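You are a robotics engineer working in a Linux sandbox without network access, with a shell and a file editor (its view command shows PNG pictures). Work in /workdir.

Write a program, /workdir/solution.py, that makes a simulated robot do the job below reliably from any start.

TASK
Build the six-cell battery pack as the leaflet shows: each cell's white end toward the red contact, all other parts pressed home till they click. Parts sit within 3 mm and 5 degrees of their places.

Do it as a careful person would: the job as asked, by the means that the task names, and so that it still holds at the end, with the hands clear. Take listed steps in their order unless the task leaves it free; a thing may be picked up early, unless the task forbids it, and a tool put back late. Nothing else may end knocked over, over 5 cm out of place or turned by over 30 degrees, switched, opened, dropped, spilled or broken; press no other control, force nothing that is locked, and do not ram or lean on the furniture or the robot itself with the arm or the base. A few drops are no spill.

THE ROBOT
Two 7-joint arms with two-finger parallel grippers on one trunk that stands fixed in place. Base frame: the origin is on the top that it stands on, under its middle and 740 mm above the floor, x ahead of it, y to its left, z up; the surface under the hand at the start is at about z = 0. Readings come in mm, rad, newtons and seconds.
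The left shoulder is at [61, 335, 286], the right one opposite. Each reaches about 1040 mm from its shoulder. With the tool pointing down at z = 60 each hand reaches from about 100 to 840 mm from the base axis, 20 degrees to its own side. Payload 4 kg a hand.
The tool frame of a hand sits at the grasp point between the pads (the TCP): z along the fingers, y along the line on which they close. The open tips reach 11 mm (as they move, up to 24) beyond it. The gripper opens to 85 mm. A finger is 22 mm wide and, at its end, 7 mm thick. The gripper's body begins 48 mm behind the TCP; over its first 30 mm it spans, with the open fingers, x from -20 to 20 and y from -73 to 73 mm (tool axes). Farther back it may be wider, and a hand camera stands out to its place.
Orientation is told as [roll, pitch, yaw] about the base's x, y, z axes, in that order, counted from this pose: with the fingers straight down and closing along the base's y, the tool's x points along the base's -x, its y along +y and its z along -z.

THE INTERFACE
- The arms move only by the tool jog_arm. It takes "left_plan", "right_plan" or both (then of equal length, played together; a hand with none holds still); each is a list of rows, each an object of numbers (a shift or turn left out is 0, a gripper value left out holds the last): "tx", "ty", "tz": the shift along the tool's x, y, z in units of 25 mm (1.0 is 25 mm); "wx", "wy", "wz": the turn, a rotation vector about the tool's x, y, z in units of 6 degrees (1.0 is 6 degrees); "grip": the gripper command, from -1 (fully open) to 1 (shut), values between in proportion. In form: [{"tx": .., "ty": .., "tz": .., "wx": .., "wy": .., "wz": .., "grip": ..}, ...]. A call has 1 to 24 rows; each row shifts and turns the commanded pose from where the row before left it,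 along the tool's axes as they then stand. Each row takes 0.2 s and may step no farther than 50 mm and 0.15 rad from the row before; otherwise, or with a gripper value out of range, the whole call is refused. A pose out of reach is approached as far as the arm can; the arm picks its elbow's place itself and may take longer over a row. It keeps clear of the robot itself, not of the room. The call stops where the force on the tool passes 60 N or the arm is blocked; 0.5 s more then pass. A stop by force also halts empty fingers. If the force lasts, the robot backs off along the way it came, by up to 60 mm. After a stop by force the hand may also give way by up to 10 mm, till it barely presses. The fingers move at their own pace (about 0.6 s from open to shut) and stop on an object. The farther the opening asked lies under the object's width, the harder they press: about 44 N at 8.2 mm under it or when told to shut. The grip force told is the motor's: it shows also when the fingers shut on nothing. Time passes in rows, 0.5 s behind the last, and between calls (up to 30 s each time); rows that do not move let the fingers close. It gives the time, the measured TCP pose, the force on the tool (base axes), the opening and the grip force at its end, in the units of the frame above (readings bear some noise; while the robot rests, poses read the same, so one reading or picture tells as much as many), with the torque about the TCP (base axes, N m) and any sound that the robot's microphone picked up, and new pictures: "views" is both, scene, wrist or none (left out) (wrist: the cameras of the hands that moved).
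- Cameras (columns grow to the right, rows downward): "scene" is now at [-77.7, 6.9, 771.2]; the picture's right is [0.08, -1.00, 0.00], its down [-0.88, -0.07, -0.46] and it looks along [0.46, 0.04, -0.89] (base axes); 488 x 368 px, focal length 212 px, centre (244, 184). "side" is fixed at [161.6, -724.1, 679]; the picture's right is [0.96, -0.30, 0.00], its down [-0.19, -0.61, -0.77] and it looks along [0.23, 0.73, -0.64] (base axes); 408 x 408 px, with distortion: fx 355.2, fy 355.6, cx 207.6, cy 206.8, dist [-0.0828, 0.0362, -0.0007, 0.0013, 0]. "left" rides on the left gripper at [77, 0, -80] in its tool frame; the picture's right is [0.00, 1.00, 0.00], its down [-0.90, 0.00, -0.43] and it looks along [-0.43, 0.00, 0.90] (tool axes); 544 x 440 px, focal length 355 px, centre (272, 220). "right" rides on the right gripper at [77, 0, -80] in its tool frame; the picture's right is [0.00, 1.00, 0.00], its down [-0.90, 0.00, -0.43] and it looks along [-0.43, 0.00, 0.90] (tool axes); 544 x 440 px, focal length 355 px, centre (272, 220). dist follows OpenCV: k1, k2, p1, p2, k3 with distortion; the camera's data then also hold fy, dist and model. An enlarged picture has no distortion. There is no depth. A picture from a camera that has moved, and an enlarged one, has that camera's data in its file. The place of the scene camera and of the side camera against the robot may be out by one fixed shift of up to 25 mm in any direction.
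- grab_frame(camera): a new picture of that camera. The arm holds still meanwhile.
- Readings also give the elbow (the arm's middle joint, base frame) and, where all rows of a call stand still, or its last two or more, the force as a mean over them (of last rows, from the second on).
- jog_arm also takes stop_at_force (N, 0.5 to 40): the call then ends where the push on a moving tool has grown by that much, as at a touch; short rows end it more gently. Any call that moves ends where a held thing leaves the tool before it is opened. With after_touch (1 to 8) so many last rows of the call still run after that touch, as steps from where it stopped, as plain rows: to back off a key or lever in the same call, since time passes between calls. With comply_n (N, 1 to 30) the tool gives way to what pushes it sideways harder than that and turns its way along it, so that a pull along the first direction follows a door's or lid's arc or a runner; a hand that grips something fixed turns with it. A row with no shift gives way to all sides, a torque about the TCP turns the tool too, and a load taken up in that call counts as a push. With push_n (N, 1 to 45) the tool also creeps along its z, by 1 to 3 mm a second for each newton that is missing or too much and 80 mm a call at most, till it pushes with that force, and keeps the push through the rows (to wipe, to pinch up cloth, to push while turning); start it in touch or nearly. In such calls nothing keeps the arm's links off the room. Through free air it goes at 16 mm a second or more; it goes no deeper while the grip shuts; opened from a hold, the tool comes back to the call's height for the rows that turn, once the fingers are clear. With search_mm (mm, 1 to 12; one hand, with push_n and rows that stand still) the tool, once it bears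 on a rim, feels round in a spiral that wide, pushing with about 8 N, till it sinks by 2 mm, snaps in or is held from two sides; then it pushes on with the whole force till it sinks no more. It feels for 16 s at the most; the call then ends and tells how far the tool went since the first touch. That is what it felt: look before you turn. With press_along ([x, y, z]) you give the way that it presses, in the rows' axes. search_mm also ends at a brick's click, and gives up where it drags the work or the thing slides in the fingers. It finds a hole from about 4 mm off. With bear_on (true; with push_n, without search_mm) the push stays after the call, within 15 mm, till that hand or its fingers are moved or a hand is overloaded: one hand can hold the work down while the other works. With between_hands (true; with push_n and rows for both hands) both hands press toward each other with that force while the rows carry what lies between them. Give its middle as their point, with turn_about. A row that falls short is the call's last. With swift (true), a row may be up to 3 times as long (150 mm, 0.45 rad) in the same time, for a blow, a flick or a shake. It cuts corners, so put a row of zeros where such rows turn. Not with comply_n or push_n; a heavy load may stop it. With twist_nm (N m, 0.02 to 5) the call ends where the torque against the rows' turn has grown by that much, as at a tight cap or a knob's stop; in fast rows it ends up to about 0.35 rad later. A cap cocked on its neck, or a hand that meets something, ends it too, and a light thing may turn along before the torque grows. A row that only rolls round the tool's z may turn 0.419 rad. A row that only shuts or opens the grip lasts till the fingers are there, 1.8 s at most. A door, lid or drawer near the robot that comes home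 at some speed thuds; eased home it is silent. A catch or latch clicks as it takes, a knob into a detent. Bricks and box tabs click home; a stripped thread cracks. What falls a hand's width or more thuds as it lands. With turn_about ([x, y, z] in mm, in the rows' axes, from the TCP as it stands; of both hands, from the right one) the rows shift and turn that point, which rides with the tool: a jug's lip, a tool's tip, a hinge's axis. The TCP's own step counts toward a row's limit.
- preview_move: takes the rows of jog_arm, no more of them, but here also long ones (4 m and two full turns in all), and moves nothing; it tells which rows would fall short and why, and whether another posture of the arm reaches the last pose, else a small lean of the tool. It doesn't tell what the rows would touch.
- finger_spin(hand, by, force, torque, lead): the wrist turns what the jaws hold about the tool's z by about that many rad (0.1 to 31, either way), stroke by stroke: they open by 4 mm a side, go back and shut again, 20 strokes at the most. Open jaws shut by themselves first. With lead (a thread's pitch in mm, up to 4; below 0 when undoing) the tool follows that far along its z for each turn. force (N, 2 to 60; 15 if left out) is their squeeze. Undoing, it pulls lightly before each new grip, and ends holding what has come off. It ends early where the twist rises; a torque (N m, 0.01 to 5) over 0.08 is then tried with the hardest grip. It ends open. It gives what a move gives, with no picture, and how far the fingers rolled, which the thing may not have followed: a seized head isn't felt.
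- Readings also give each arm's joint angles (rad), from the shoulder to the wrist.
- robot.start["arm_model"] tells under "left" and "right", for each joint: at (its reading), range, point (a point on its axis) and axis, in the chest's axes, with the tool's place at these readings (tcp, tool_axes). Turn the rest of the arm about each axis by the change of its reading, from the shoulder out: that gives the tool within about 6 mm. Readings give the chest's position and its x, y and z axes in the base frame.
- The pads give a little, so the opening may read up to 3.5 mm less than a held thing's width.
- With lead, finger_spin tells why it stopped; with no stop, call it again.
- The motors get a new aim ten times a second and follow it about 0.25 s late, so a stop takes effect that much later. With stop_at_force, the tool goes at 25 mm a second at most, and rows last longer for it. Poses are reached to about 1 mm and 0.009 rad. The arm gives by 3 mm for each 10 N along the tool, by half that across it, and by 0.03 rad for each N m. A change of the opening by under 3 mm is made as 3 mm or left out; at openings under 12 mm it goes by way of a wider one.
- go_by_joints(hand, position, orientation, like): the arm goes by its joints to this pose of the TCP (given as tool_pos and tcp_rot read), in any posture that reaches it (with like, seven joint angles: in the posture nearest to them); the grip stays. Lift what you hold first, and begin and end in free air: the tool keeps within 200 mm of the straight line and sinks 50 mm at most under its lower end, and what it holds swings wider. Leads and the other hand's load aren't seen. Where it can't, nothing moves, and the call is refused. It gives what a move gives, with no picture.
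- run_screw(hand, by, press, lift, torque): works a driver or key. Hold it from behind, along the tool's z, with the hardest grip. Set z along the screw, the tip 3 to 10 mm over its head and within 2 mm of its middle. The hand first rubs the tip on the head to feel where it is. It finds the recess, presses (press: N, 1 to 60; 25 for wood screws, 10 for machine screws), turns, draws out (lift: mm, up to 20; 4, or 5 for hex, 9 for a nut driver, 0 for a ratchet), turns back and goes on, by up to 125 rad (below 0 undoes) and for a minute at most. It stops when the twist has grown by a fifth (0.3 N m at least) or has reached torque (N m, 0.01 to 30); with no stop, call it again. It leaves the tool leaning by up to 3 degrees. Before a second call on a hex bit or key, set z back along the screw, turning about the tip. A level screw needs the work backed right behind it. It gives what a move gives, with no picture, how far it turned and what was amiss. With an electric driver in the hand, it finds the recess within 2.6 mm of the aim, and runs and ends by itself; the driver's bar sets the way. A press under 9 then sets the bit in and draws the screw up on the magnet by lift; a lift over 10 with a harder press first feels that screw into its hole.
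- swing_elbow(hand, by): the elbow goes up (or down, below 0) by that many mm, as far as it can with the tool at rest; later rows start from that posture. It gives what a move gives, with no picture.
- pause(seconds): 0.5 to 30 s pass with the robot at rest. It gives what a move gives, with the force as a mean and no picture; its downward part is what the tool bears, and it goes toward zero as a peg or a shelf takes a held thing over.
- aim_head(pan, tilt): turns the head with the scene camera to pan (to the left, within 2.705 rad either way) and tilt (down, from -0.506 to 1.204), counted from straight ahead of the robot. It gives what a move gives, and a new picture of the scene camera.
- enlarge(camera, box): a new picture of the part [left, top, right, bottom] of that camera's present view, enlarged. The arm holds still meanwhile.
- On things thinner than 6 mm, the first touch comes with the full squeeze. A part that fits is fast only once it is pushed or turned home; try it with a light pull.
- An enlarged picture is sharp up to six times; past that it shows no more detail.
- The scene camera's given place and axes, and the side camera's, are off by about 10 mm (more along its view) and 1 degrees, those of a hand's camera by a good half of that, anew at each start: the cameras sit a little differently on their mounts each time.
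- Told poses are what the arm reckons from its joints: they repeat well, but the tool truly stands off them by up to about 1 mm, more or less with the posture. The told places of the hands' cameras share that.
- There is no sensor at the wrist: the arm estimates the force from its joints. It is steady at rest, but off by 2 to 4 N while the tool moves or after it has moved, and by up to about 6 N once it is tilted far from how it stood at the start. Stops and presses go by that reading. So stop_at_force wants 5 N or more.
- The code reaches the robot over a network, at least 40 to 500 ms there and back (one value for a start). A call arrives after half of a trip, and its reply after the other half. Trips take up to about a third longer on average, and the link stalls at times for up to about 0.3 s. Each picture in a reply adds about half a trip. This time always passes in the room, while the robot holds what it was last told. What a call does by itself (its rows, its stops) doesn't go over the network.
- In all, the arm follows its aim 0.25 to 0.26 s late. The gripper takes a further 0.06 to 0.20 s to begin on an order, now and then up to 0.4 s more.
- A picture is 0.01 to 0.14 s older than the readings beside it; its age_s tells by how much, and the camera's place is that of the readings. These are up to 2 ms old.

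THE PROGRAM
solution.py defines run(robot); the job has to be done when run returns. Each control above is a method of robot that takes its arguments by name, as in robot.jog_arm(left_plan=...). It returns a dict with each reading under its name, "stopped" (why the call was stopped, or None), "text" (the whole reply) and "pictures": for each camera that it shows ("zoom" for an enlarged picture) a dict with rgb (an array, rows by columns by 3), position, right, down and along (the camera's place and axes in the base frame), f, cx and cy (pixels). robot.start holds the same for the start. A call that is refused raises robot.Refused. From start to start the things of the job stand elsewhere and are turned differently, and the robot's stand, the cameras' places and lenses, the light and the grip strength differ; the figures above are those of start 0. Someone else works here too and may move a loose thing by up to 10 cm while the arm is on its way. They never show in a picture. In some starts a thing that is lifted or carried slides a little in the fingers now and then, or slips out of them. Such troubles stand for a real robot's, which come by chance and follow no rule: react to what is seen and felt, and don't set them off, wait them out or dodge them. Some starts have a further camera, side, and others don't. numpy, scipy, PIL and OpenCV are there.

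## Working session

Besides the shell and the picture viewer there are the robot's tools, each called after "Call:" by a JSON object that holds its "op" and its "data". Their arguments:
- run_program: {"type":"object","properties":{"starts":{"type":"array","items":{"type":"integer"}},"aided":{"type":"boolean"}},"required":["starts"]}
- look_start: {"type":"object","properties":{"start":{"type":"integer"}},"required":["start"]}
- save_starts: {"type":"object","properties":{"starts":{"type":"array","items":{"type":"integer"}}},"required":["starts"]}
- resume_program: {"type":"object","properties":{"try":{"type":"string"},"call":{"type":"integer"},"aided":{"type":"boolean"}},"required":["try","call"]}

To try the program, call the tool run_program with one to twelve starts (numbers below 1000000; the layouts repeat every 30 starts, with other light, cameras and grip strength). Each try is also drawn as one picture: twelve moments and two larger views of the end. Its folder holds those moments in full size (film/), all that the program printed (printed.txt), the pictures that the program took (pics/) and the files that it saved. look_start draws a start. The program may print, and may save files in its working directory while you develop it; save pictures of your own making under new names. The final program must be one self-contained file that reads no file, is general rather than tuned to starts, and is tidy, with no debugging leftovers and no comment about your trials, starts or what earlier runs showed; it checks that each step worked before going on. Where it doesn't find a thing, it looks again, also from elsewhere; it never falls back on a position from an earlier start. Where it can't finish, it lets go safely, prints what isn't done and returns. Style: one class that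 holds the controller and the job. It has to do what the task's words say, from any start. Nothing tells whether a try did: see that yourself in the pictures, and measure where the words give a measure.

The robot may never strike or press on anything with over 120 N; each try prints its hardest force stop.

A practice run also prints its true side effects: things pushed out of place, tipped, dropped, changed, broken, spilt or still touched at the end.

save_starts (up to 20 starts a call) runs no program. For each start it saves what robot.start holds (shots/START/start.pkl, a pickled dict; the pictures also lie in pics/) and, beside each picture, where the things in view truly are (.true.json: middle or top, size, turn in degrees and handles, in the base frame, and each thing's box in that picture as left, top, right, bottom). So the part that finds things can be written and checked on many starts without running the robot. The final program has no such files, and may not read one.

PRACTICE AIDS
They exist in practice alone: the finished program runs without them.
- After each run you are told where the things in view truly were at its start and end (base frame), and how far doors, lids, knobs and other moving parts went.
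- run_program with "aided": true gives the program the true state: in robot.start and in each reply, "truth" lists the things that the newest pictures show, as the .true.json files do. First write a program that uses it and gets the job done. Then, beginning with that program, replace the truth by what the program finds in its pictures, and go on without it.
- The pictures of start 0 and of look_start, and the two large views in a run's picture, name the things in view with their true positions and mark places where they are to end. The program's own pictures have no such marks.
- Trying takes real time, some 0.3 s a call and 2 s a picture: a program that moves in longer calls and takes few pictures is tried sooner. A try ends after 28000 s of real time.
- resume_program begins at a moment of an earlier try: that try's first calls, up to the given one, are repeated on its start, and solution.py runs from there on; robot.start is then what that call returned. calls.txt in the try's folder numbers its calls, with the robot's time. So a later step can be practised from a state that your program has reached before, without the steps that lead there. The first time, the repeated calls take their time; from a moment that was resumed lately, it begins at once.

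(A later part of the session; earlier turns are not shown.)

```bash
cd /workdir && cat src/d_arm.py src/e_plan.py devtail.py build.sh show.sh
```

```text
# --------------------------------------------------------------------------
# The arms: their joints with the elbow up, and straight paths as rows for jog_arm
# --------------------------------------------------------------------------

SIDE = {"left": 1, "right": -1}
SHOULDER = {hand: np.array([60.0, 330.0 * side, 285.8]) for hand, side in SIDE.items()}
UPPER_ARM, FOREARM, WRIST_TO_TCP = 420.8, 314.4, 309.5


def tool_poses(hand, angles):
    """The poses of the tool for a stack of joint angles."""
    side, poses = SIDE[hand], np.eye(4)
    offsets = SHOULDER[hand], 0 * Z, 11.7 * side * Y, UPPER_ARM * Z - 12.8 * side * Y, FOREARM * Z, 0 * Z, 0 * Z
    for offset, axis, angle in zip(offsets, (-side * Z, Y, side * Z, Y, side * Z, Y, side * Z), np.transpose(angles)):
        poses = poses @ stack(angle[:, None] * axis, offset)
    return poses @ shift(WRIST_TO_TCP * Z) @ spin(Z, 180)


def span_of(hand, poses):
    """The line from the shoulder to the wrist, and its length."""
    line = poses[..., :3, 3] - WRIST_TO_TCP * poses[..., :3, 2] - SHOULDER[hand]
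    return line, np.linalg.norm(line, axis=-1)


def postures(hand, poses):
    """Joint angles that reach the poses with the elbow at its highest, with the wrist bent one way and the other."""
    def corner(a, b, opposite):
        return np.arccos(np.clip((a ** 2 + b ** 2 - opposite ** 2) / (2 * a * b), -1, 1))
    side, (line, span) = SIDE[hand], span_of(hand, poses)
    heading = np.arctan2(line[..., 1], line[..., 0])
    lean = np.arccos(line[..., 2] / span) - corner(UPPER_ARM, span, FOREARM)
    elbow = np.pi - corner(UPPER_ARM, FOREARM, span)
    across = unit(np.cross(Z, line))
    along = np.sin(lean + elbow)[..., None] * np.cross(across, Z) + np.cos(lean + elbow)[..., None] * Z
    local = np.stack([np.cross(across, along), across, along], axis=-2) @ poses[..., :3, :3]
    return np.stack([np.stack([
        -side * heading, lean, 0 * lean, elbow, side * np.arctan2(way * local[..., 1, 2], way * local[..., 0, 2]),
        way * np.arccos(np.clip(local[..., 2, 2], -1, 1)), side * np.arctan2(-way * local[..., 2, 1], way * local[..., 2, 0])
    ], axis=-1) for way in (1, -1)])


def ways(start, end):
    """Series of joint angles from one posture to another, straight or by a raised arm, the quickest first."""
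    random = np.random.default_rng(0)

    def stop(share, lift, scatter):
        angles = start + np.clip(share + scatter * random.normal(size=7), 0, 1) * (end - start)
        return angles + lift * np.array([0, -1, 0, 0, 0, np.cos(angles[4]), 0])
    found = [np.array([start, *(stop(share, lift, scatter) for share in shares), end])
             for scatter in [0] + [0.5] * 12 for lift in (0.15, 0.3, 0.5, 0.75)
             for shares in ([0.5], [0.1], [0.9], [0.2, 0.8], [0, 0.7], [0.3, 1], [0, 1])]
    found = [way for way in found if np.all(np.abs(way[1:-1, 5]) < 2) and np.all(way[1:-1, 1] > -0.45)]
    return sorted([np.array([start, end]), *found], key=lambda way: np.sum(0.5 + np.abs(np.diff(way, axis=0)).max(axis=1)))


def sweep(hand, start, end):
    """Tool poses, close together, on the straight way of the joints."""
    count = int(np.abs(end - start) @ (40, 40, 25, 35, 20, 25, 8) / 1.5) + 3
    return tool_poses(hand, np.linspace(start, end, count))


def glide(start, goal, stride=45.0, swerve=0.14):
    """Poses along a straight line, the tool turning the short way."""
    way, vector = goal[:3, 3] - start[:3, 3], rotvec(inv(start) @ goal)
    count = int(np.ceil(max(np.linalg.norm(way) / stride, np.linalg.norm(vector) / swerve, 1)))
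    shares = np.arange(1, count + 1)[:, None] / count
    return list(stack(0 * shares * Z, shares * way) @ start @ stack(shares * vector, 0 * Z))


def as_rows(path):
    rows = []
    for a, b in zip(path, path[1:]):
        step = inv(a) @ b
        values = np.r_[step[:3, 3] / 25, np.degrees(rotvec(step)) / 6]
        rows.append(dict(zip(("tx", "ty", "tz", "wx", "wy", "wz"), map(float, values))))
    return rows


def grip_value(opening):
    return float(np.clip(1 - opening / 42.6, -1, 1))


# --------------------------------------------------------------------------
# Room for the hand, and the ways to grip a thing. Costs: lower is better, infinite is out of the question.
# --------------------------------------------------------------------------

def solids_of(form, pose):
    """The convex pieces of a shape in the outer frame: their planes and their bounds."""
    back = inv(pose)
    return [(planes @ back, corners.min(axis=0), corners.max(axis=0))
            for planes, corners in zip(form.planes, (apply(pose, solid) for solid in form.solids))]


def room(form, poses, solids, most=10.0):
    """For each pose of a shape, the least distance (up to `most`) from its skin to the solids."""
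    poses, skin = np.reshape(poses, (-1, 4, 4)), form.skin
    gaps, reach = np.full(len(poses), float(most)), np.tile(skin.radii + most, len(poses))
    middles = np.ascontiguousarray(apply(poses, skin.middles).reshape(-1, 3).T)
    lows, highs = middles - reach, middles + reach
    least, greatest = lows.min(axis=1, initial=np.inf), highs.max(axis=1, initial=-np.inf)
    for planes, low, high in solids:
        if all(low < greatest) and all(high > least):
            near = np.flatnonzero(np.all((lows < high[:, None]) & (highs > low[:, None]), axis=0))
            near = near[-depth_in(planes, middles[:, near].T) < reach[near]]
            pose, patch = np.divmod(near, len(skin.radii))
            distances = -depth_in(planes, apply(poses[pose], skin.points[patch])) - skin.give[patch]
            np.minimum.at(gaps, pose, distances.min(axis=1))
    return gaps


def headroom(form, poses):
    """For each pose of a shape, the height of its lowest point."""
    points, give = form.skin.points.reshape(-1, 3), form.skin.give.ravel()
    return (poses[..., 2, :3] @ points.T - give).min(axis=-1) + poses[..., 2, 3]


def open_for(width):
    return max(width + 6.5, 13.0)


def gripping_room(width, tools, solids):
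    """Room for a hand that comes in open and shuts on something of this width, or lets go of it and leaves."""
    gaps = room(hand_shape(open_for(width)), tools, solids, 3)
    for form, back in ((hand_shape(width), 0), (hand_shape(open_for(width)), 15), (hand_shape(open_for(width)), 40)):
        free = gaps > -3
        gaps[free] = np.minimum(gaps[free], room(form, behind(tools[free], back), solids, 3))
    return gaps


def gap_cost(gaps, least):
    return np.where(gaps < least, np.inf, 0.9 * (3 - gaps))


def ramp(value, easy, limit):
    share = np.maximum((value - easy) / (limit - easy), 0)
    return np.where(share > 1, np.inf, 4 * share ** 2)


def posture(hand, poses):
    """The better joint angles for each pose, and their cost."""
    angles, span = postures(hand, poses), span_of(hand, poses)[1]
    swivel, bend, roll = np.moveaxis(np.abs(angles[..., 4:]), -1, 0)
    costs = ramp(swivel, 1.8, 2.8) + ramp(bend, 0.5, 0.22) + ramp(bend, 1.6, 1.95) + ramp(roll, 2.4, 2.9)
    rank = np.minimum(costs, 20) + 0.01 * swivel + 20 * (np.maximum(swivel, roll) > 3.04)
    return (np.where((rank[0] < rank[1])[..., None], *angles),
            costs.min(axis=0) + ramp(span, 300, 252) + ramp(span, 620, 722))


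def strain(hand, poses):
    return posture(hand, poses)[1]


@functools.lru_cache(None)
def grips_on(sort, faces):
    """Tool poses, in the thing's frame, that pinch these faces, and their costs."""
    counts = np.clip(faces.size * (1 - faces.closing) / 0.4, 1, 28).astype(int)
    spots = grid(*[((np.arange(n) + 0.5) / n - 0.5) * size for n, size in zip(counts, faces.size)])
    patch = np.prod(faces.size) / faces.width / len(spots)
    poses, costs = [], []
    for angle in range(0, 360, 15):
        axes = spin(faces.closing, angle) @ tool((0, 0, 0), faces.closing, np.roll(faces.closing, 1))
        across, deep = np.abs(axes[:3, :3].T[[0, 2]]) @ faces.size / 2
        side = np.arange(0, min(across + 8, 70), np.clip(across / 8, 1, 6))
        tips = grid(np.r_[-side[:0:-1], side], deep - 0.8 * np.arange(-3, (2 * deep - 2) / 0.8))
        tips = tips[tips[:, 1] < 25 - deep]
        x, z = np.abs(spots @ axes[:3, 0] - tips[:, :1]), spots @ axes[:3, 2] - tips[:, 1:]
        covered = np.hypot(np.maximum(x - 8, 0), np.maximum(z + 3, 0)) < 3
        firm = covered.sum(axis=1) * patch > 0.3 * faces.enough
        tips, covered = tips[firm], covered[firm]
        hold = covered.sum(axis=1) * patch / faces.enough
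        off_middle = faces.middle + covered @ spots / covered.sum(axis=1)[:, None] - sort.shape.middle
        costs.append(-4 * np.log(np.minimum(hold, 1)) + 3 * np.linalg.norm(off_middle, axis=1) / sort.shape.radius
                     + 0.03 * np.abs(tips[:, 0]) + 0.5 * (angle % 90 > 0))
        origins = np.column_stack([tips[:, 0], np.zeros(len(tips)), tips[:, 1] - tip_reach(faces.width)])
        poses.append(shift(faces.middle) @ axes @ stack(0 * origins, origins))
    poses, costs = np.vstack(poses), np.concatenate(costs)
    return np.vstack([poses, poses @ spin(Z, 180)]), np.r_[costs, costs]


def grazing(sort, width, grips):
    """The cost of the hand's coming near the thing anywhere but on the pinched faces."""
    gaps = room(hand_shape(width + 4), grips, solids_of(sort.shape, np.eye(4)), 3)
    return np.where(gaps < 0.3, np.inf, 4 * np.maximum(1.8 - gaps, 0))


def hands_room(giver, taker):
    """Room between two hands on one thing; each is a width and its grips in the thing's frame."""
    (width, grip), (other_width, grips) = giver, taker
    gaps = gripping_room(other_width, grips, solids_of(hand_shape(width), grip))
    return np.minimum(gaps, room(hand_shape(other_width), grips, solids_of(hand_shape(open_for(width)), grip), 3))


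@functools.lru_cache(None)
def meeting_places():
    """Frames in the air before the trunk where a thing may change hands, and their costs."""
    options = grid(range(240, 420, 40), range(-160, 200, 80), (80, 130), range(-75, 90, 15), (-15, 0, 15))
    poses = np.array([shift(x, y, z) @ spin(Z, yaw) @ spin(X, lean) for x, y, z, yaw, lean in options])
    return poses, np.square((options - (300, 0, 80, 0, 0)) / (150, 250, 70, 70, 25)).sum(axis=1)


def canonical(sort, pose):
    """The pose made exactly level if it nearly is; a round thing is turned about its axis till its y is level."""
    middle, axes = apply(pose, sort.shape.middle), pose[:3, :3]
    if sort.axis is not None:
        level = np.cross(Z, axes @ sort.axis)
        if np.linalg.norm(level) > 0.1:
            pose = pose @ turn(sort.axis * np.arctan2(unit(level) @ axes @ np.cross(sort.axis, Y), level @ axes[:, 1]
                                                      / np.linalg.norm(level)))
    steepest = pose[:3, np.argmax(np.abs(pose[2, :3]))]
    lean = swing(steepest * np.sign(steepest[2]), Z)
    return turn(lean, middle) @ pose if np.linalg.norm(lean) < np.clip(1.2 / sort.shape.radius, 0.015, 0.07) else pose


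# ======== development only ========
import os, pickle, time, traceback, glob
np.set_printoptions(precision=2, suppress=True, linewidth=200)
_LOG = open('log.txt', 'w', buffering=1); _T0 = time.time(); _B = [None]; _N = [0]; _CUR = ['']
def _log(*a): print('%6.1f %4d' % (_B[0].now['t'], time.time() - _T0), *a, file=_LOG)
def _six(p): return np.r_[p[:3, 3], np.degrees(rotvec(p))].round(1)
def _save(tag, views, form, pose, screens=()):
    ims = []
    for v in views:
        im = np.clip(v.rgb[..., ::-1] * 1.3, 0, 255).astype(np.uint8).copy()
        if pose is not None:
            for q in project(v, apply(pose, form.at[visible_edges(form, pose, v, screens)])).round().astype(int): im[q[1]:q[1] + 1, q[0]:q[0] + 2] = (255, 0, 255)
        ims.append(im[:440, :544] if im.shape[:2] == (440, 544) else cv2.resize(im, (544, 440)))
    _N[0] += 1; name = 'o%03d_%s_%s' % (_N[0], _CUR[0], tag)
    cv2.imwrite(name + '.jpg', np.hstack(ims), [1, 85])
    return name
_VIEWS = []; _FITS = []; _FORM = [None]
_fit0 = fit
def fit(*a, **k):
    r = _fit0(*a, **k); _FORM[0] = a[0]; _FITS.append(r); del _FITS[:-12]; return r
def _wrap(name, after=None, before=None):
    f = getattr(PackBuilder, name)
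    def g(self, *a, **k):
        _B[0] = self; _FITS.clear() if name in ('locate', 'refit', 'measure_hold', 'sight_seat') else 0
        pre = before(self, *a, **k) if before else None
        try: r = f(self, *a, **k)
        except Exception as e:
            if name in ('refit', 'measure_hold', 'sight_seat', 'offset_from') and _VIEWS:
                _log('  FAILED', name, e, _sup(), _save(name + 'X', _VIEWS[-1:], _FORM[0], max(_FITS, key=lambda f: f[1])[0] if _FITS else None))
            if name == 'advance': _N[0] += 1; _state(self, 'mishap%03d.pkl' % _N[0]); _log('MISHAP', _N[0], repr(e), '' if isinstance(e, Mishap) else traceback.format_exc())
            raise
        if after: after(self, r, pre, *a, **k)
        return r
    setattr(PackBuilder, name, g)
def _dump(tag, **k):
    def plain(v): return {a: b for a, b in vars(v).items() if a not in ('cache', 'screens', 'paint')}
    k['views'] = [plain(v) for v in k['views']]; b = _B[0]
    k.update(mat=b.mat, things=[(t.sort.name, t.pose, t.lost, t.home) for t in b.things]); pickle.dump(k, open(tag + '.pkl', 'wb'))
def _sup(): return '(' + ' '.join('%.0f' % (100 * x[1]) for x in _FITS[-6:]) + ')'
class _Spy:
    def __init__(s, r): s.r = r; s.start = r.start; s.Refused = r.Refused
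    def __getattr__(s, name):
        def call(**k):
            try: n = getattr(s.r, name)(**k)
            except s.r.Refused as e: _log('     REFUSED', name, np.round(k.get('position', 0)), np.round(k.get('like', 0), 1)); raise
            if name in ('jog_arm', 'go_by_joints'):
                h = k.get('hand') or next(h for h in HANDS if h + '_plan' in k)
                extra = [l[:60] for l in n['text'].split('\n') if l and not l.startswith(('left', 'right', 't:', 'chest', 'head'))]
                opts = {a: b for a, b in k.items() if a in ('push_n', 'search_mm')}
                if n['stopped'] or extra or opts or VERBOSE: _log('     cmd', h[0], opts or '', n[h + '_tool_pos'], 'F', n[h + '_force'], 'w', n[h + '_opening'], *extra)
            return n
        return call
_wrap('look', lambda s, r, p, *a, **k: (_VIEWS.append(r), _VIEWS.__delitem__(slice(0, -6))))
def _hop(s, r, p, h, q, *a):
    dq = np.abs(s.angles(h) - q).max()
    if VERBOSE or dq > 0.4: _log('   go', h[0], s.pose(h)[:3, 3].round(), 'tilt %.0f' % tilt(s.pose(h)), 'q', np.round(s.angles(h), 1), 'dq %.1f' % dq)
_wrap('hop', _hop)
_wrap('set_opening', lambda s, r, p, h, o: o == 0 and s.opening(h) > 0 and _log('  shut', h[0], s.now[h + '_opening']))
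_wrap('relate', lambda s, r, p, part, v: np.abs(p - part.pose).max() > 0 and _log('  relate', (part.pose - p)[:3, 3].round(1)), lambda s, part, v: part.pose.copy())
_wrap('creep', lambda s, r, p, h, *g, **k: (VERBOSE or not r) and _log('   creep', h[0], r, _six(inv(g[-1]) @ s.pose(h))))
def _locate(s, r, p, part, views):
    n = _save('locate', views, part.sort.shape, part.pose); _dump(n, views=views, before=p, after=part.pose, sort=part.sort.name)
    _log('  locate', r, _six(part.pose), 'moved', np.round(apart(p, part.pose), 1), _sup(), 'like %.2f' % likeness(part.sort, part.pose, views), n)
_wrap('locate', _locate, lambda s, part, v: part.pose.copy())
_wrap('examine', lambda s, r, p, part: part.sort in (FUSE, SWITCH) and _log('  examine', r, _save('exam', _VIEWS[-4:] if not r else _VIEWS[-2:], part.sort.shape, part.pose) if part.sort in (FUSE, SWITCH) else ''))
_wrap('seek', lambda s, r, p, part: _log('  seek', _six(part.pose), _save('seek', _VIEWS[-3:], part.sort.shape, part.pose)))
_wrap('refit', lambda s, r, p, h, part, pose, sl: _log('  refit', h[0], (r[:3, 3] - pose[:3, 3]).round(1), np.degrees(rotvec(r @ inv(pose))).round(1), _sup(), _save('refit', _VIEWS[-1:], part.sort.shape, r)))
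def _hold(s, r, p, h):
    hold = s.held[h]; n = _save('hold', _VIEWS[-1:], hold.part.sort.shape, _VIEWS[-1].tool @ inv(hold.grip))
    _dump(n, views=_VIEWS[-1:], before=p, after=hold.grip, sort=hold.part.sort.name)
    _log('  hold', h[0], 'w', s.opening(h), 'moved', (apply(inv(hold.grip), hold.part.sort.shape.middle) - apply(inv(p), hold.part.sort.shape.middle)).round(1), np.degrees(rotvec(inv(hold.grip) @ p)).round(1), _sup(), n)
_wrap('measure_hold', _hold, lambda s, h: s.held[h].grip.copy())
def _sight(s, r, p, h, part, seat):
    g, t = s.guide(part); e = g.pose @ t @ seat
    _log('  sight', h[0], (r[0][:3, 3] - e[:3, 3]).round(1), np.degrees(rotvec(r[0] @ inv(e))).round(1), _sup(), _save('sight', _VIEWS[-1:], g.sort.shape, r[0] @ inv(t @ seat), s.screens(g, e[:3, 3])))
_wrap('sight_seat', _sight)
_wrap('offset_from', lambda s, r, p, h, part, seat: _log('  offset', np.round(r, 1), _six(inv(seat) @ inv(s.the(TRAY).pose) @ part.pose), _sup(), _save('offset', _VIEWS[-1:], part.sort.shape, max(_FITS[-3:], key=lambda f: f[1])[0])))
_wrap('plan_pick', lambda s, r, p, part, seats: _log(' PICK', r.hand, 'w', r.width, 'cost %.1f tilt %.0f' % (r.cost, tilt(r.pose @ r.grip)), 'tip', apply(r.grip, (0, 0, tip_reach(r.width))).round(1), 'appr', r.grip[:3, 2].round(2)))
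_wrap('hand_over', None, lambda s, h, r: _log(' HANDOVER from', h, 'w', r.width, 'cost %.1f' % r.cost, 'tip', apply(r.grip, (0, 0, tip_reach(r.width))).round(1), 'at', r.place[:3, 3].round()))
_wrap('insert', lambda s, r, p, h, seat: _log('  inserted, click', r), lambda s, h, seat: _log(' INSERT', h))
_wrap('press', lambda s, r, p, *a: _log('  pressed, height %.1f' % r))
_wrap('put_down', None, lambda s, h: _log(' PUTDOWN', h))
_wrap('advance')
def _begin(s, sort, seats):
    k = sum(t.home for t in s.things); _CUR[0] = '%02d%s' % (k, sort.name.split()[-1][:3]); _log('PART', k, sort.name)
    s.now = s.robot.pause(seconds=0.5) if k else s.now
    _state(s, 'state%02d.pkl' % k)
def _state(s, f):
    pickle.dump(dict(now={a: b for a, b in s.now.items() if a != 'pictures'}, things=[dict(vars(t), sort=t.sort.name) for t in s.things], keep=s.keep_out, border=s.border, mount=s.mount, mat=s.mat, aim=s.aim, setbacks=s.setbacks,
                     held={h: v and dict(vars(v), part=s.things.index(v.part)) for h, v in s.held.items()}), open(f, 'wb'))
def _restore(b, f):
    S = pickle.load(open(f, 'rb')); K = {s.name: s for s, _ in STOCK}
    b.things = [Record(**dict(t, sort=K[t['sort']])) for t in S['things']]
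    b.keep_out, b.border, b.mount, b.mat, b.aim, b.setbacks, b.now = S['keep'], S['border'], S['mount'], S['mat'], S['aim'], S['setbacks'], S['now']
    b.held = {h: v and Record(**dict(v, part=b.things[v['part']])) for h, v in S['held'].items()}
    return b
_wrap('mount_part', None, _begin)
_wrap('find_bench', lambda s, r, p: _log('bench', [(t.sort.name, None if t.lost else t.pose[:3, 3].round().tolist()) for t in s.things], [_six(inv(MOUNT) @ m) for m in s.mount.values()]))
_steps0 = leaflet_steps
def run(robot):
    global leaflet_steps
    done = 0; robot = _Spy(robot)
    if RESUME:
        robot.start['pictures'] = {h: robot.grab_frame(camera=h)['pictures'][h] for h in HANDS}
        b = _restore(PackBuilder(robot), RESUME); b.find_bench = lambda: True; b.now = robot.start
        done = sum(t.home for t in b.things)
    else: b = PackBuilder(robot)
    _B[0] = b; leaflet_steps = lambda: _steps0()[done:LAST]
    import io, contextlib
    out = io.StringIO()
    try:
        with contextlib.redirect_stdout(out): b.run()
    finally:
        L = out.getvalue().splitlines(); print(sum('in place' in l for l in L), 'placed;', '; '.join(l for l in L if 'in place' not in l)[:600], 'real', round(time.time() - _T0))
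#!/bin/bash
# ./build.sh final | ./build.sh [LAST] [RESUME] [VERBOSE]
cd /workdir; cat src/[a-y]_*.py > solution.py
if [ "$1" != final ]; then echo "LAST=${1:-99};RESUME='$2';VERBOSE=${3:-0}" >> solution.py; cat devtail.py >> solution.py; fi
python -m py_compile solution.py
#!/bin/bash
# show.sh RUN [from-part] [to-part]
sed -n "/PART ${2:-0} /,/PART ${3:-99} /p" /workdir/runs/$1/log.txt | cut -c1-6,12-165 | sed 's/  */ /g; s/\[ /[/g; s/ \]/]/g; s/_[0-9][0-9][a-z]*_[a-zA-Z_]*$//'
```

```bash
cd /workdir && sed -n 1,400p src/f_job.py
```

```text
# --------------------------------------------------------------------------
# The job
# --------------------------------------------------------------------------

# x, y and yaw of the left and the right hand, and their opening, for each look over the bench
SURVEY = (((400, 260, 20), (420, -380, 30), 85), ((370, 360, 90), (400, -150, 60), 60),
          ((290, 330, 180), (260, -130, 180), 40), ((260, 90, 190), (330, -380, 180), 20),
          ((400, 210, 270), (380, -300, 270), 85))
CLEAR_HEIGHT = 320
PARKING = {"left": (280, 500, CLEAR_HEIGHT), "right": (280, -500, CLEAR_HEIGHT)}
FIXTURES = (TRAY, RAIL, LEAFLET, BLOCK, RACK, HOLDER)
STOCK = ((TRAY, 1), (RAIL, 1), (LEAFLET, 1), (LID, 1), (CELL, 6), (BLOCK, 1), (RACK, 1), (HOLDER, 1), (BOARD, 1),
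         (RED_BRIDGE, 1), (BLUE_BRIDGE, 1), (WHITE_BRIDGE, 2), (FUSE, 1), (SWITCH, 1), (PIN, 2))
TOUCH = 8
PUSHES = (18, 30, 45)
CELL_DROP = 4.0
SEATED = 1.4


class PackBuilder:
    """Builds the pack. A grip is the pose of the tool in the frame of the thing that it takes."""

    def __init__(self, robot):
        self.robot, self.now = robot, robot.start
        self.lens = {hand: make_view(robot.start["pictures"][hand]) for hand in HANDS}
        self.mount, self.mat = dict.fromkeys(HANDS, MOUNT), {}
        self.things, self.keep_out, self.border = [], solids_of(TRUNK.shape, np.eye(4)), None
        self.held = dict.fromkeys(HANDS)
        self.aim = {hand: self.pose(hand) for hand in HANDS}
        self.clicks = self.setbacks = 0

    # ---- what is where

    def pose(self, hand):
        axes = Rotation.from_euler("xyz", self.now[hand + "_tcp_rot"]).as_matrix()
        return frame(axes * (-1, 1, -1), self.now[hand + "_tool_pos"])

    def angles(self, hand):
        return np.array(self.now[hand + "_joint angles"])

    def opening(self, hand):
        return max(round(2 * self.now[hand + "_opening"]) / 2, 0.0)

    def holder(self, part):
        return next((hand for hand, hold in self.held.items() if hold and hold.part is part), None)

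    def held_pose(self, hand):
        return self.pose(hand) @ inv(self.held[hand].grip)

    def the(self, sort):
        return next(thing for thing in self.things if thing.sort is sort)

    def lying(self, but=None):
        return [thing for thing in self.things if thing is not but and not thing.lost and not self.holder(thing)]

    def solids(self, but=None):
        return self.keep_out + [solid for thing in self.lying(but) for solid in solids_of(thing.sort.shape, thing.pose)]

    def in_hand(self, hand):
        """The hand and what it holds, as shapes with their poses."""
        hold = self.held[hand]
        return [(hand_shape(self.opening(hand)), self.pose(hand))] + (
            [(hold.part.sort.shape, self.held_pose(hand))] if hold else [])

    def screens(self, thing, place):
        """The other things that may hide this one near a place."""
        others = [(other.sort.shape, other.pose) for other in self.lying(thing) if other.sort is not LEAFLET]
        others += [self.in_hand(hand)[1] for hand, hold in self.held.items() if hold and hold.part is not thing]
        return [(form, pose) for form, pose in others
                if np.linalg.norm(apply(pose, form.middle) - place) < form.radius + min(thing.sort.shape.radius, 110) + 30]

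    def on_bench(self, places):
        return depth_in(self.border, places) > 10

    # ---- moving

    def heed(self, reply):
        """Take in the readings after a move: what clicked, and whether the fingers still hold their parts."""
        self.now = reply
        self.clicks += any(line.startswith("heard") and ("snap" in line or "click" in line)
                           for line in reply["text"].lower().splitlines())
        for hand, hold in self.held.items():
            if hold and self.opening(hand) < max(hold.opening - 3, 1.5):
                hold.part.pose, hold.part.lost = self.held_pose(hand), True
                self.held[hand] = None
                raise Mishap("it slipped out of the fingers")

    def jog(self, hand, goals, stride=12.0, **options):
        """Go in straight lines through the goals; tells whether nothing stopped the hand."""
        distance, angle = apart(self.aim[hand], self.pose(hand))
        path = [self.aim[hand] if distance < 1.5 and angle < 0.8 else self.pose(hand)]
        for goal in goals:
            path += glide(path[-1], goal, stride, stride / 100)
        rows, self.aim[hand] = as_rows(path), path[-1]
        for first in range(0, len(rows), 24):
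            self.heed(self.robot.jog_arm(**{hand + "_plan": rows[first:first + 24]}, **options))
            if self.now["stopped"]:
                return False
        return True

    def set_opening(self, hand, opening):
        self.heed(self.robot.jog_arm(**{hand + "_plan": [{"grip": grip_value(opening)}]}))

    def route(self, hand, goal):
        """The quickest way to the goal, as joint angles, that keeps clear of everything."""
        start, end, hold = self.angles(hand), posture(hand, goal)[0], self.held[hand]
        solids = self.solids() + [solid for shown in self.in_hand(OTHER[hand]) for solid in solids_of(*shown)]
        loads = [(hand_shape(self.opening(hand)), np.eye(4))]
        loads += [(hold.part.sort.shape, inv(hold.grip))] if hold else []

        def gaps(poses):
            return np.min([np.minimum(room(form, poses @ place, solids, 20), headroom(form, poses @ place) - 15)
                           for form, place in loads], axis=0)
        ends = tool_poses(hand, np.array([start, end]))
        tightest = gaps(ends) - 2

        def clear(poses):
            wanted = (tightest + 0.1 * np.linalg.norm(poses[:, None, :3, 3] - ends[:, :3, 3], axis=2)).min(axis=1)
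            return np.all(gaps(poses) >= np.minimum(wanted, 18))
        for way in ways(start, end):
            poses = np.vstack([sweep(hand, *leg) for leg in zip(way, way[1:])])
            if clear(poses[2::5]) and clear(poses):
                return way[1:]
        raise Mishap("there is no free way for the arm")

    def hop(self, hand, angles, pose=None, halvings=4):
        """Turn the joints straight to these angles; what the robot won't do at once is done in halves."""
        pose = tool_poses(hand, angles[None])[0] if pose is None else pose
        try:
            self.heed(self.robot.go_by_joints(
                hand=hand, position=pose[:3, 3].tolist(), like=angles.tolist(),
                orientation=Rotation.from_matrix(pose[:3, :3] * (-1, 1, -1)).as_euler("xyz").tolist()))
        except self.robot.Refused:
            if not halvings:
                raise
            self.hop(hand, (self.angles(hand) + angles) / 2, None, halvings - 1)
            self.hop(hand, angles, pose, halvings - 1)
        self.aim[hand] = pose
        if apart(self.pose(hand), pose)[0] > 6:
            raise Mishap("the arm did not get to its goal")

    def travel(self, hand, goal, opening=None):
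        """Go a long way through free air, with the fingers as narrow as they are at either end."""
        if opening is not None and opening < self.opening(hand) - 2:
            self.set_opening(hand, opening)
        *stops, end = self.route(hand, goal)
        for angles in stops:
            self.hop(hand, angles)
        self.hop(hand, end, goal)
        if opening is not None and opening > self.opening(hand) + 2:
            self.set_opening(hand, opening)

    def effort(self, hand, poses):
        """The cost of going to each pose: the arm's strain there, and how far its joints have to turn."""
        angles, costs = posture(hand, poses)
        return costs + 0.5 * np.abs(angles - self.angles(hand)).max(axis=-1)

    def park(self, hand):
        if np.linalg.norm(self.pose(hand)[:3, 3] - PARKING[hand]) > 30:
            poses = np.array([downward(PARKING[hand], yaw) for yaw in range(0, 360, 20)])
            self.travel(hand, poses[np.argmin(self.effort(hand, poses))])

    def creep(self, hand, *goals, stride=4.0):
        """Go slowly through near goals; tells whether nothing was touched."""
        return self.jog(hand, goals, stride, stop_at_force=TOUCH)

    def withdraw(self, hand, way):
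        """Move off straight, also when a push has left the arm's aim deeper than the tool."""
        goal = shift(way) @ self.pose(hand)
        for _ in range(4):
            self.jog(hand, [goal])
            if apart(self.pose(hand), goal)[0] < 6:
                return

    def push(self, hand, force, **options):
        """Press straight down; tells whether something clicked."""
        clicks = self.clicks
        self.heed(self.robot.jog_arm(**{hand + "_plan": [{"tz": 0.0}] * 6}, push_n=force,
                                     press_along=(-self.pose(hand)[2, :3]).tolist(), **options))
        return self.clicks > clicks

    # ---- looking

    def view_of(self, hand, picture):
        view = make_view(picture)
        view.hand, view.opening, view.tool = hand, self.opening(hand), view.pose @ inv(MOUNT)
        view.pose, view.screens = view.tool @ self.mount[hand], [(fingers_shape(view.opening), view.tool)]
        return view

    def paint(self, view):
        label(view, self.mat[view.hand], [apply(pose, piece) for form, pose in view.screens for piece in form.solids])
        return view

    def look(self, hand, points=None, margin=8):
        """A new picture of the hand's camera, enlarged to the points and `margin` mm round them."""
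        if points is None:
            reply = self.robot.grab_frame(camera=hand)
        else:
            lens = self.lens[hand]
            lens.pose = self.pose(hand) @ self.mount[hand]
            pixels = np.clip(project(lens, points), 0, lens.size)
            spread = np.ptp(pixels, axis=0) + 2 * margin * pixels_per_mm(lens, points.mean(axis=0))
            half = lens.size / 2 * np.clip((spread / lens.size).max(), 1 / 6, 1)
            centre = np.clip((pixels.min(axis=0) + pixels.max(axis=0)) / 2, half, lens.size - half)
            reply = self.robot.enlarge(camera=hand, box=[round(c) for c in (*(centre - half), *(centre + half))])
        view, other = self.view_of(hand, *reply["pictures"].values()), OTHER[hand]
        if apart(self.pose(other), view.tool)[0] < 150:
            view.screens.append((fingers_shape(self.opening(other)), self.pose(other)))
        return self.paint(view)

    def survey(self, turn_by=0):
        """Pictures of the whole bench, from above everything on it."""
        for hand in HANDS:
            if self.pose(hand)[2, 3] < CLEAR_HEIGHT - 5:
                self.jog(hand, [above(self.pose(hand), CLEAR_HEIGHT - self.pose(hand)[2, 3])], 40)
        views = []
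        for *places, opening in SURVEY:
            for hand, (x, y, yaw) in zip(HANDS, places):
                self.travel(hand, downward((x, y, CLEAR_HEIGHT), yaw + turn_by), opening)
                views.append(self.view_of(hand, self.robot.grab_frame(camera=hand)["pictures"][hand]))
        return views

    def fit_mount(self, hand, views, landmarks, reaches, slack):
        """Correct where a camera sits on its hand, by the finger pads and by things whose places are known."""
        forms, frames = [], []
        for view in (view for view in views if view.hand == hand):
            shown = [pads_shape(view.opening)] + [moved(thing.sort.shape, inv(view.tool) @ thing.pose)
                                                  for thing in landmarks if showing([view], thing.sort.shape, thing.pose)]
            forms += shown
            frames += [Record(**{**vars(view), "pose": self.mount[hand], "screens": []})] * len(shown)
        self.mount[hand] = inv(fit(forms, np.eye(4), frames, reaches, slack)[0]) @ self.mount[hand]
        for view in views:
            view.pose = view.tool @ self.mount[view.hand]

    def calibrate(self, views):
        for hand in HANDS:
            own = [view for view in views if view.hand == hand]
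            self.mat[hand] = mat_tint(own)
            narrow = min(own, key=lambda view: abs(view.opening - 40))
            pads, _ = find_pads(Record(**{**vars(narrow), "pose": MOUNT, "screens": []}), pads_shape(narrow.opening))
            self.mount[hand] = inv(pads) @ MOUNT
            self.fit_mount(hand, views, [], (1, 0.7, 0.5, 0.4), (3, 3, 3, 0.02, 0.02, 0.02))
        self.take_stock(views, ((TRAY, 1), (LID, 1), (BLOCK, 1)))
        for reaches in ((5, 4, 3), (3, 2), (3, 2), (2, 1.5), (1.5, 1), (1, 1)):
            for thing in self.lying():
                thing.pose, _ = fit(thing.sort.shape, thing.pose, showing(views, thing.sort.shape, thing.pose),
                                    reaches, (3, 3, 1e-3, 1e-5, 1e-5, 0.02))
            for hand in HANDS:
                self.fit_mount(hand, views, self.lying(), np.minimum(reaches, 2), (2, 2, 2, 0.01, 0.01, 0.01))

    def take_stock(self, views, stock):
        """Find the things in the survey's pictures, and mark where the hands must not go."""
        strike_out([self.paint(view) for view in views], TRUNK.shape, np.eye(4))
        self.things, (self.border, far, left) = [], mat_border(views)
        tall = [block((far - 3, far + 300), pm(1200), (0, 1000)), block((430, far), (left - 3, left + 500), (0, 800))]
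        for sort, count in stock:
            nearest = self.the(TRAY).pose[0, 3] if sort is LEAFLET and not self.the(TRAY).lost else -np.inf
            found = search(sort, views, lambda places: self.on_bench(places) & (places[:, 0] > nearest),
                           spread_of(sort, len(sort.rests) > 1 or sort is PIN), count + 3)
            if sort is BOARD and not self.the(HOLDER).lost and (not found or likeness(sort, found[0], views) < 0.45):
                found = [self.the(HOLDER).pose @ shift(8.5 * Z) @ spin(Z, 90)]
            for _ in range(count):
                found.sort(key=lambda pose: likeness(sort, pose, views))
                lost = not found or likeness(sort, found[-1], views) < (0.1 if sort.shape.radius < 60 else -0.3)
                self.things.append(Record(sort=sort, pose=None if lost else found.pop(), lost=lost, home=False))
                if not lost:
                    strike_out(views, sort.shape, self.things[-1].pose)
            if sort is RAIL and not self.the(RAIL).lost and not self.the(TRAY).lost:
                rail = max((self.the(RAIL).pose @ half for half in HALF_TURN),
                           key=lambda pose: pose[:3, 1] @ (pose[:3, 3] - self.the(TRAY).pose[:3, 3]))
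                self.border = np.vstack([self.border, np.array([0, 1, 0, 0]) @ inv(rail)])
                tall += [apply(rail, block(pm(272), (near, 500), (0, top))) for near, top in ((35, 120), (170, 275))]
        self.keep_out = solids_of(TRUNK.shape, np.eye(4)) + solids_of(bulk(tall), np.eye(4))

    def viewpoint(self, part, views, distance, hands=HANDS):
        """The hand and the pose that show most of what the views have not shown of a part."""
        form, middle = part.sort.shape, apply(part.pose, part.sort.shape.middle)
        spots, normals = apply(part.pose, form.spots[:200]), form.normals[:200] @ part.pose[:3, :3].T
        screens, solids = self.screens(part, middle), self.solids()

        def facing(eye):
            hidden = np.any([screened(*screen, spots, eye) for screen in screens], axis=0)
            return np.maximum(np.sum(normals * unit(eye - spots), axis=1), 0) * ~hidden
        eyes = [view.pose[:3, 3] for view in views]
        known = np.max([facing(eye) for eye in eyes] + [np.zeros(len(spots))], axis=0)
        poses, costs = [], []
        for yaw, slant in itertools.product(range(0, 360, 20), (25, 42) if distance < 250 else (12, 28)):
            eye = apply(shift(middle) @ spin(Z, yaw) @ spin(Y, -slant), distance * Z)
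            cost = 9 * any(np.linalg.norm(eye - other) < 0.4 * distance for other in eyes)
            cost -= 40 * np.mean(np.maximum(facing(eye) - known, 0))
            for pitch in (pitch for pitch in (-15, 0, 15) if 10 <= slant + pitch <= 43):
                poses.append(downward(eye, yaw, pitch) @ shift(-MOUNT[:3, 3]))
                costs.append(cost + abs(pitch) / 20)
        poses = np.array(poses)
        gaps = np.min([np.minimum(room(hand_shape(width), poses, solids, 15), headroom(hand_shape(width), poses) - 10)
                       for width in (13, 85)], axis=0)
        costs = {hand: costs + ramp(gaps, 15, 6) + self.effort(hand, poses) + self.whim(poses) for hand in hands}
        hand = min(hands, key=lambda hand: costs[hand].min())
        if np.isfinite(costs[hand].min()):
            return hand, poses[np.argmin(costs[hand])]
        if distance > 420:
            raise Mishap("there is no place to look at it from")
        return self.viewpoint(part, views, distance + 70)

    def look_at(self, part, views, distance, margin):
        hand, pose = self.viewpoint(part, views, distance, [views[-1].hand] if views else HANDS)
        self.park(OTHER[hand])
        self.travel(hand, pose, 85)
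        return self.look(hand, apply(part.pose, part.sort.shape.corners), margin)

    def seek(self, part):
        """Find a part anew: round the place where it was last, else all over the bench."""
        sort = Record(**{**vars(part.sort), "rests": LYING + UPRIGHT + [spin(X, 180)], "heights": (0, 12, 24)})
        for turn_by in (None, 0, 45):
            if turn_by is not None:
                self.park("left"), self.park("right")
                views = [self.paint(view) for view in self.survey(turn_by)]
            elif part.pose is not None:
                part.pose, views = above(part.pose, 10 - apply(part.pose, sort.shape.middle)[2]), []
                for _ in range(3):
                    views.append(self.look_at(part, views, 330, 400))
            else:
                continue
            strike_out(views, TRUNK.shape, np.eye(4))
            for thing in self.lying(part):
                strike_out(views, thing.sort.shape, thing.pose)
            found = search(sort, views, self.on_bench, spread_of(sort, True), 4)
            if found and likeness(sort, found[0], views) > (0.3 if turn_by is None else 0.1):
                part.pose, part.lost = found[0], False
                return
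        raise Mishap("it is nowhere to be seen")

    def locate(self, part, views):
        """Fit a part to close views; tells whether they bear it out."""
        sort, form = part.sort, part.sort.shape
        screens, slack = self.screens(part, apply(part.pose, form.middle)), (4, 4, 4, 0.2, 0.2, 0.2)
        starts = [part.pose, *climb(form, np.array([part.pose] * 2), views, spread_of(sort, True))]
        starts = [canonical(sort, start) @ guise for start in starts for guise in sort.guises]
        pose, _ = best_fit(sort, starts, views, slack, screens)
        for _ in range(2):
            for view in views:
                own, _ = fit(form, pose, [view], (1.5, 1, 0.6, 0.4), (1, 1, 0.3, 1e-5, 1e-5, 1e-5), screens, view.pose[:3, :3])
                view.pose = pose @ inv(own) @ view.pose
            pose, support = best_fit(sort, [pose @ guise for guise in sort.guises], views, slack, screens, reaches=FINE[2:])
        if support < 0.4 or likeness(sort, pose, views) < 0.1:
            return False
        part.pose = pose
        self.relate(part, views)
        part.pose = canonical(sort, part.pose)
        return True

    def relate(self, part, views):
        """Make the poses of a part and of the things close by agree, as the same views show them."""
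        gaps = {thing: room(part.sort.shape, part.pose, solids_of(thing.sort.shape, thing.pose), 20)[0]
                for thing in self.lying(part) if thing.sort is not LEAFLET and not thing.home}
        near, anchored = sorted((thing for thing in gaps if gaps[thing] < 20), key=gaps.get), False
        for thing in sorted(near, key=lambda thing: thing.sort not in FIXTURES):
            fixed, screens = thing.sort in FIXTURES, self.screens(thing, part.pose[:3, 3])
            seen, support = fit(thing.sort.shape, thing.pose, views, FINE,
                                (1.5, 1.5, 0.7, 1e-5, 1e-5, 1e-5 if fixed else 0.02), screens)
            if support > 0.5 and not fixed:
                thing.pose = seen
            elif support > 0.5 and not anchored:
                anchored = True
                for shown in (part, *views):
                    shown.pose = thing.pose @ inv(seen) @ shown.pose

    def examine(self, part):
        """Get the exact pose of a loose part; tells whether it is known which of its sides is the top."""
        distance = max(165, 2.2 * part.sort.shape.radius)
        for _ in range(3):
            if part.lost:
                self.seek(part)
            views = []
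            for _ in range(2):
                views.append(self.look_at(part, views, distance, 20))
            if self.locate(part, views):
                break
            part.lost = True
        else:
            raise Mishap("the pictures do not bear out where it lies")
        while part.sort in (FUSE, SWITCH):
            side = contact_side(part.pose, views, self.screens(part, part.pose[:3, 3]))
            if side is not None:
                part.pose = part.pose @ side
                break
            if len(views) == 4:
                return False
            views.append(self.look_at(part, views, distance, 20))
        return True

    def refit(self, hand, part, pose, slack):
        """Where this hand's camera sees a part that should be at about this pose."""
        form = part.sort.shape
        view, screens = self.look(hand, apply(pose, form.corners), 10), self.screens(part, apply(pose, form.middle))
        found, support = best_fit(part.sort, [pose, *nudged(form, pose, view, screens, 6)], [view], slack, screens)
        if support < 0.4 or likeness(part.sort, found, [view]) < 0.05:
            raise Mishap("it is not where it was")
```

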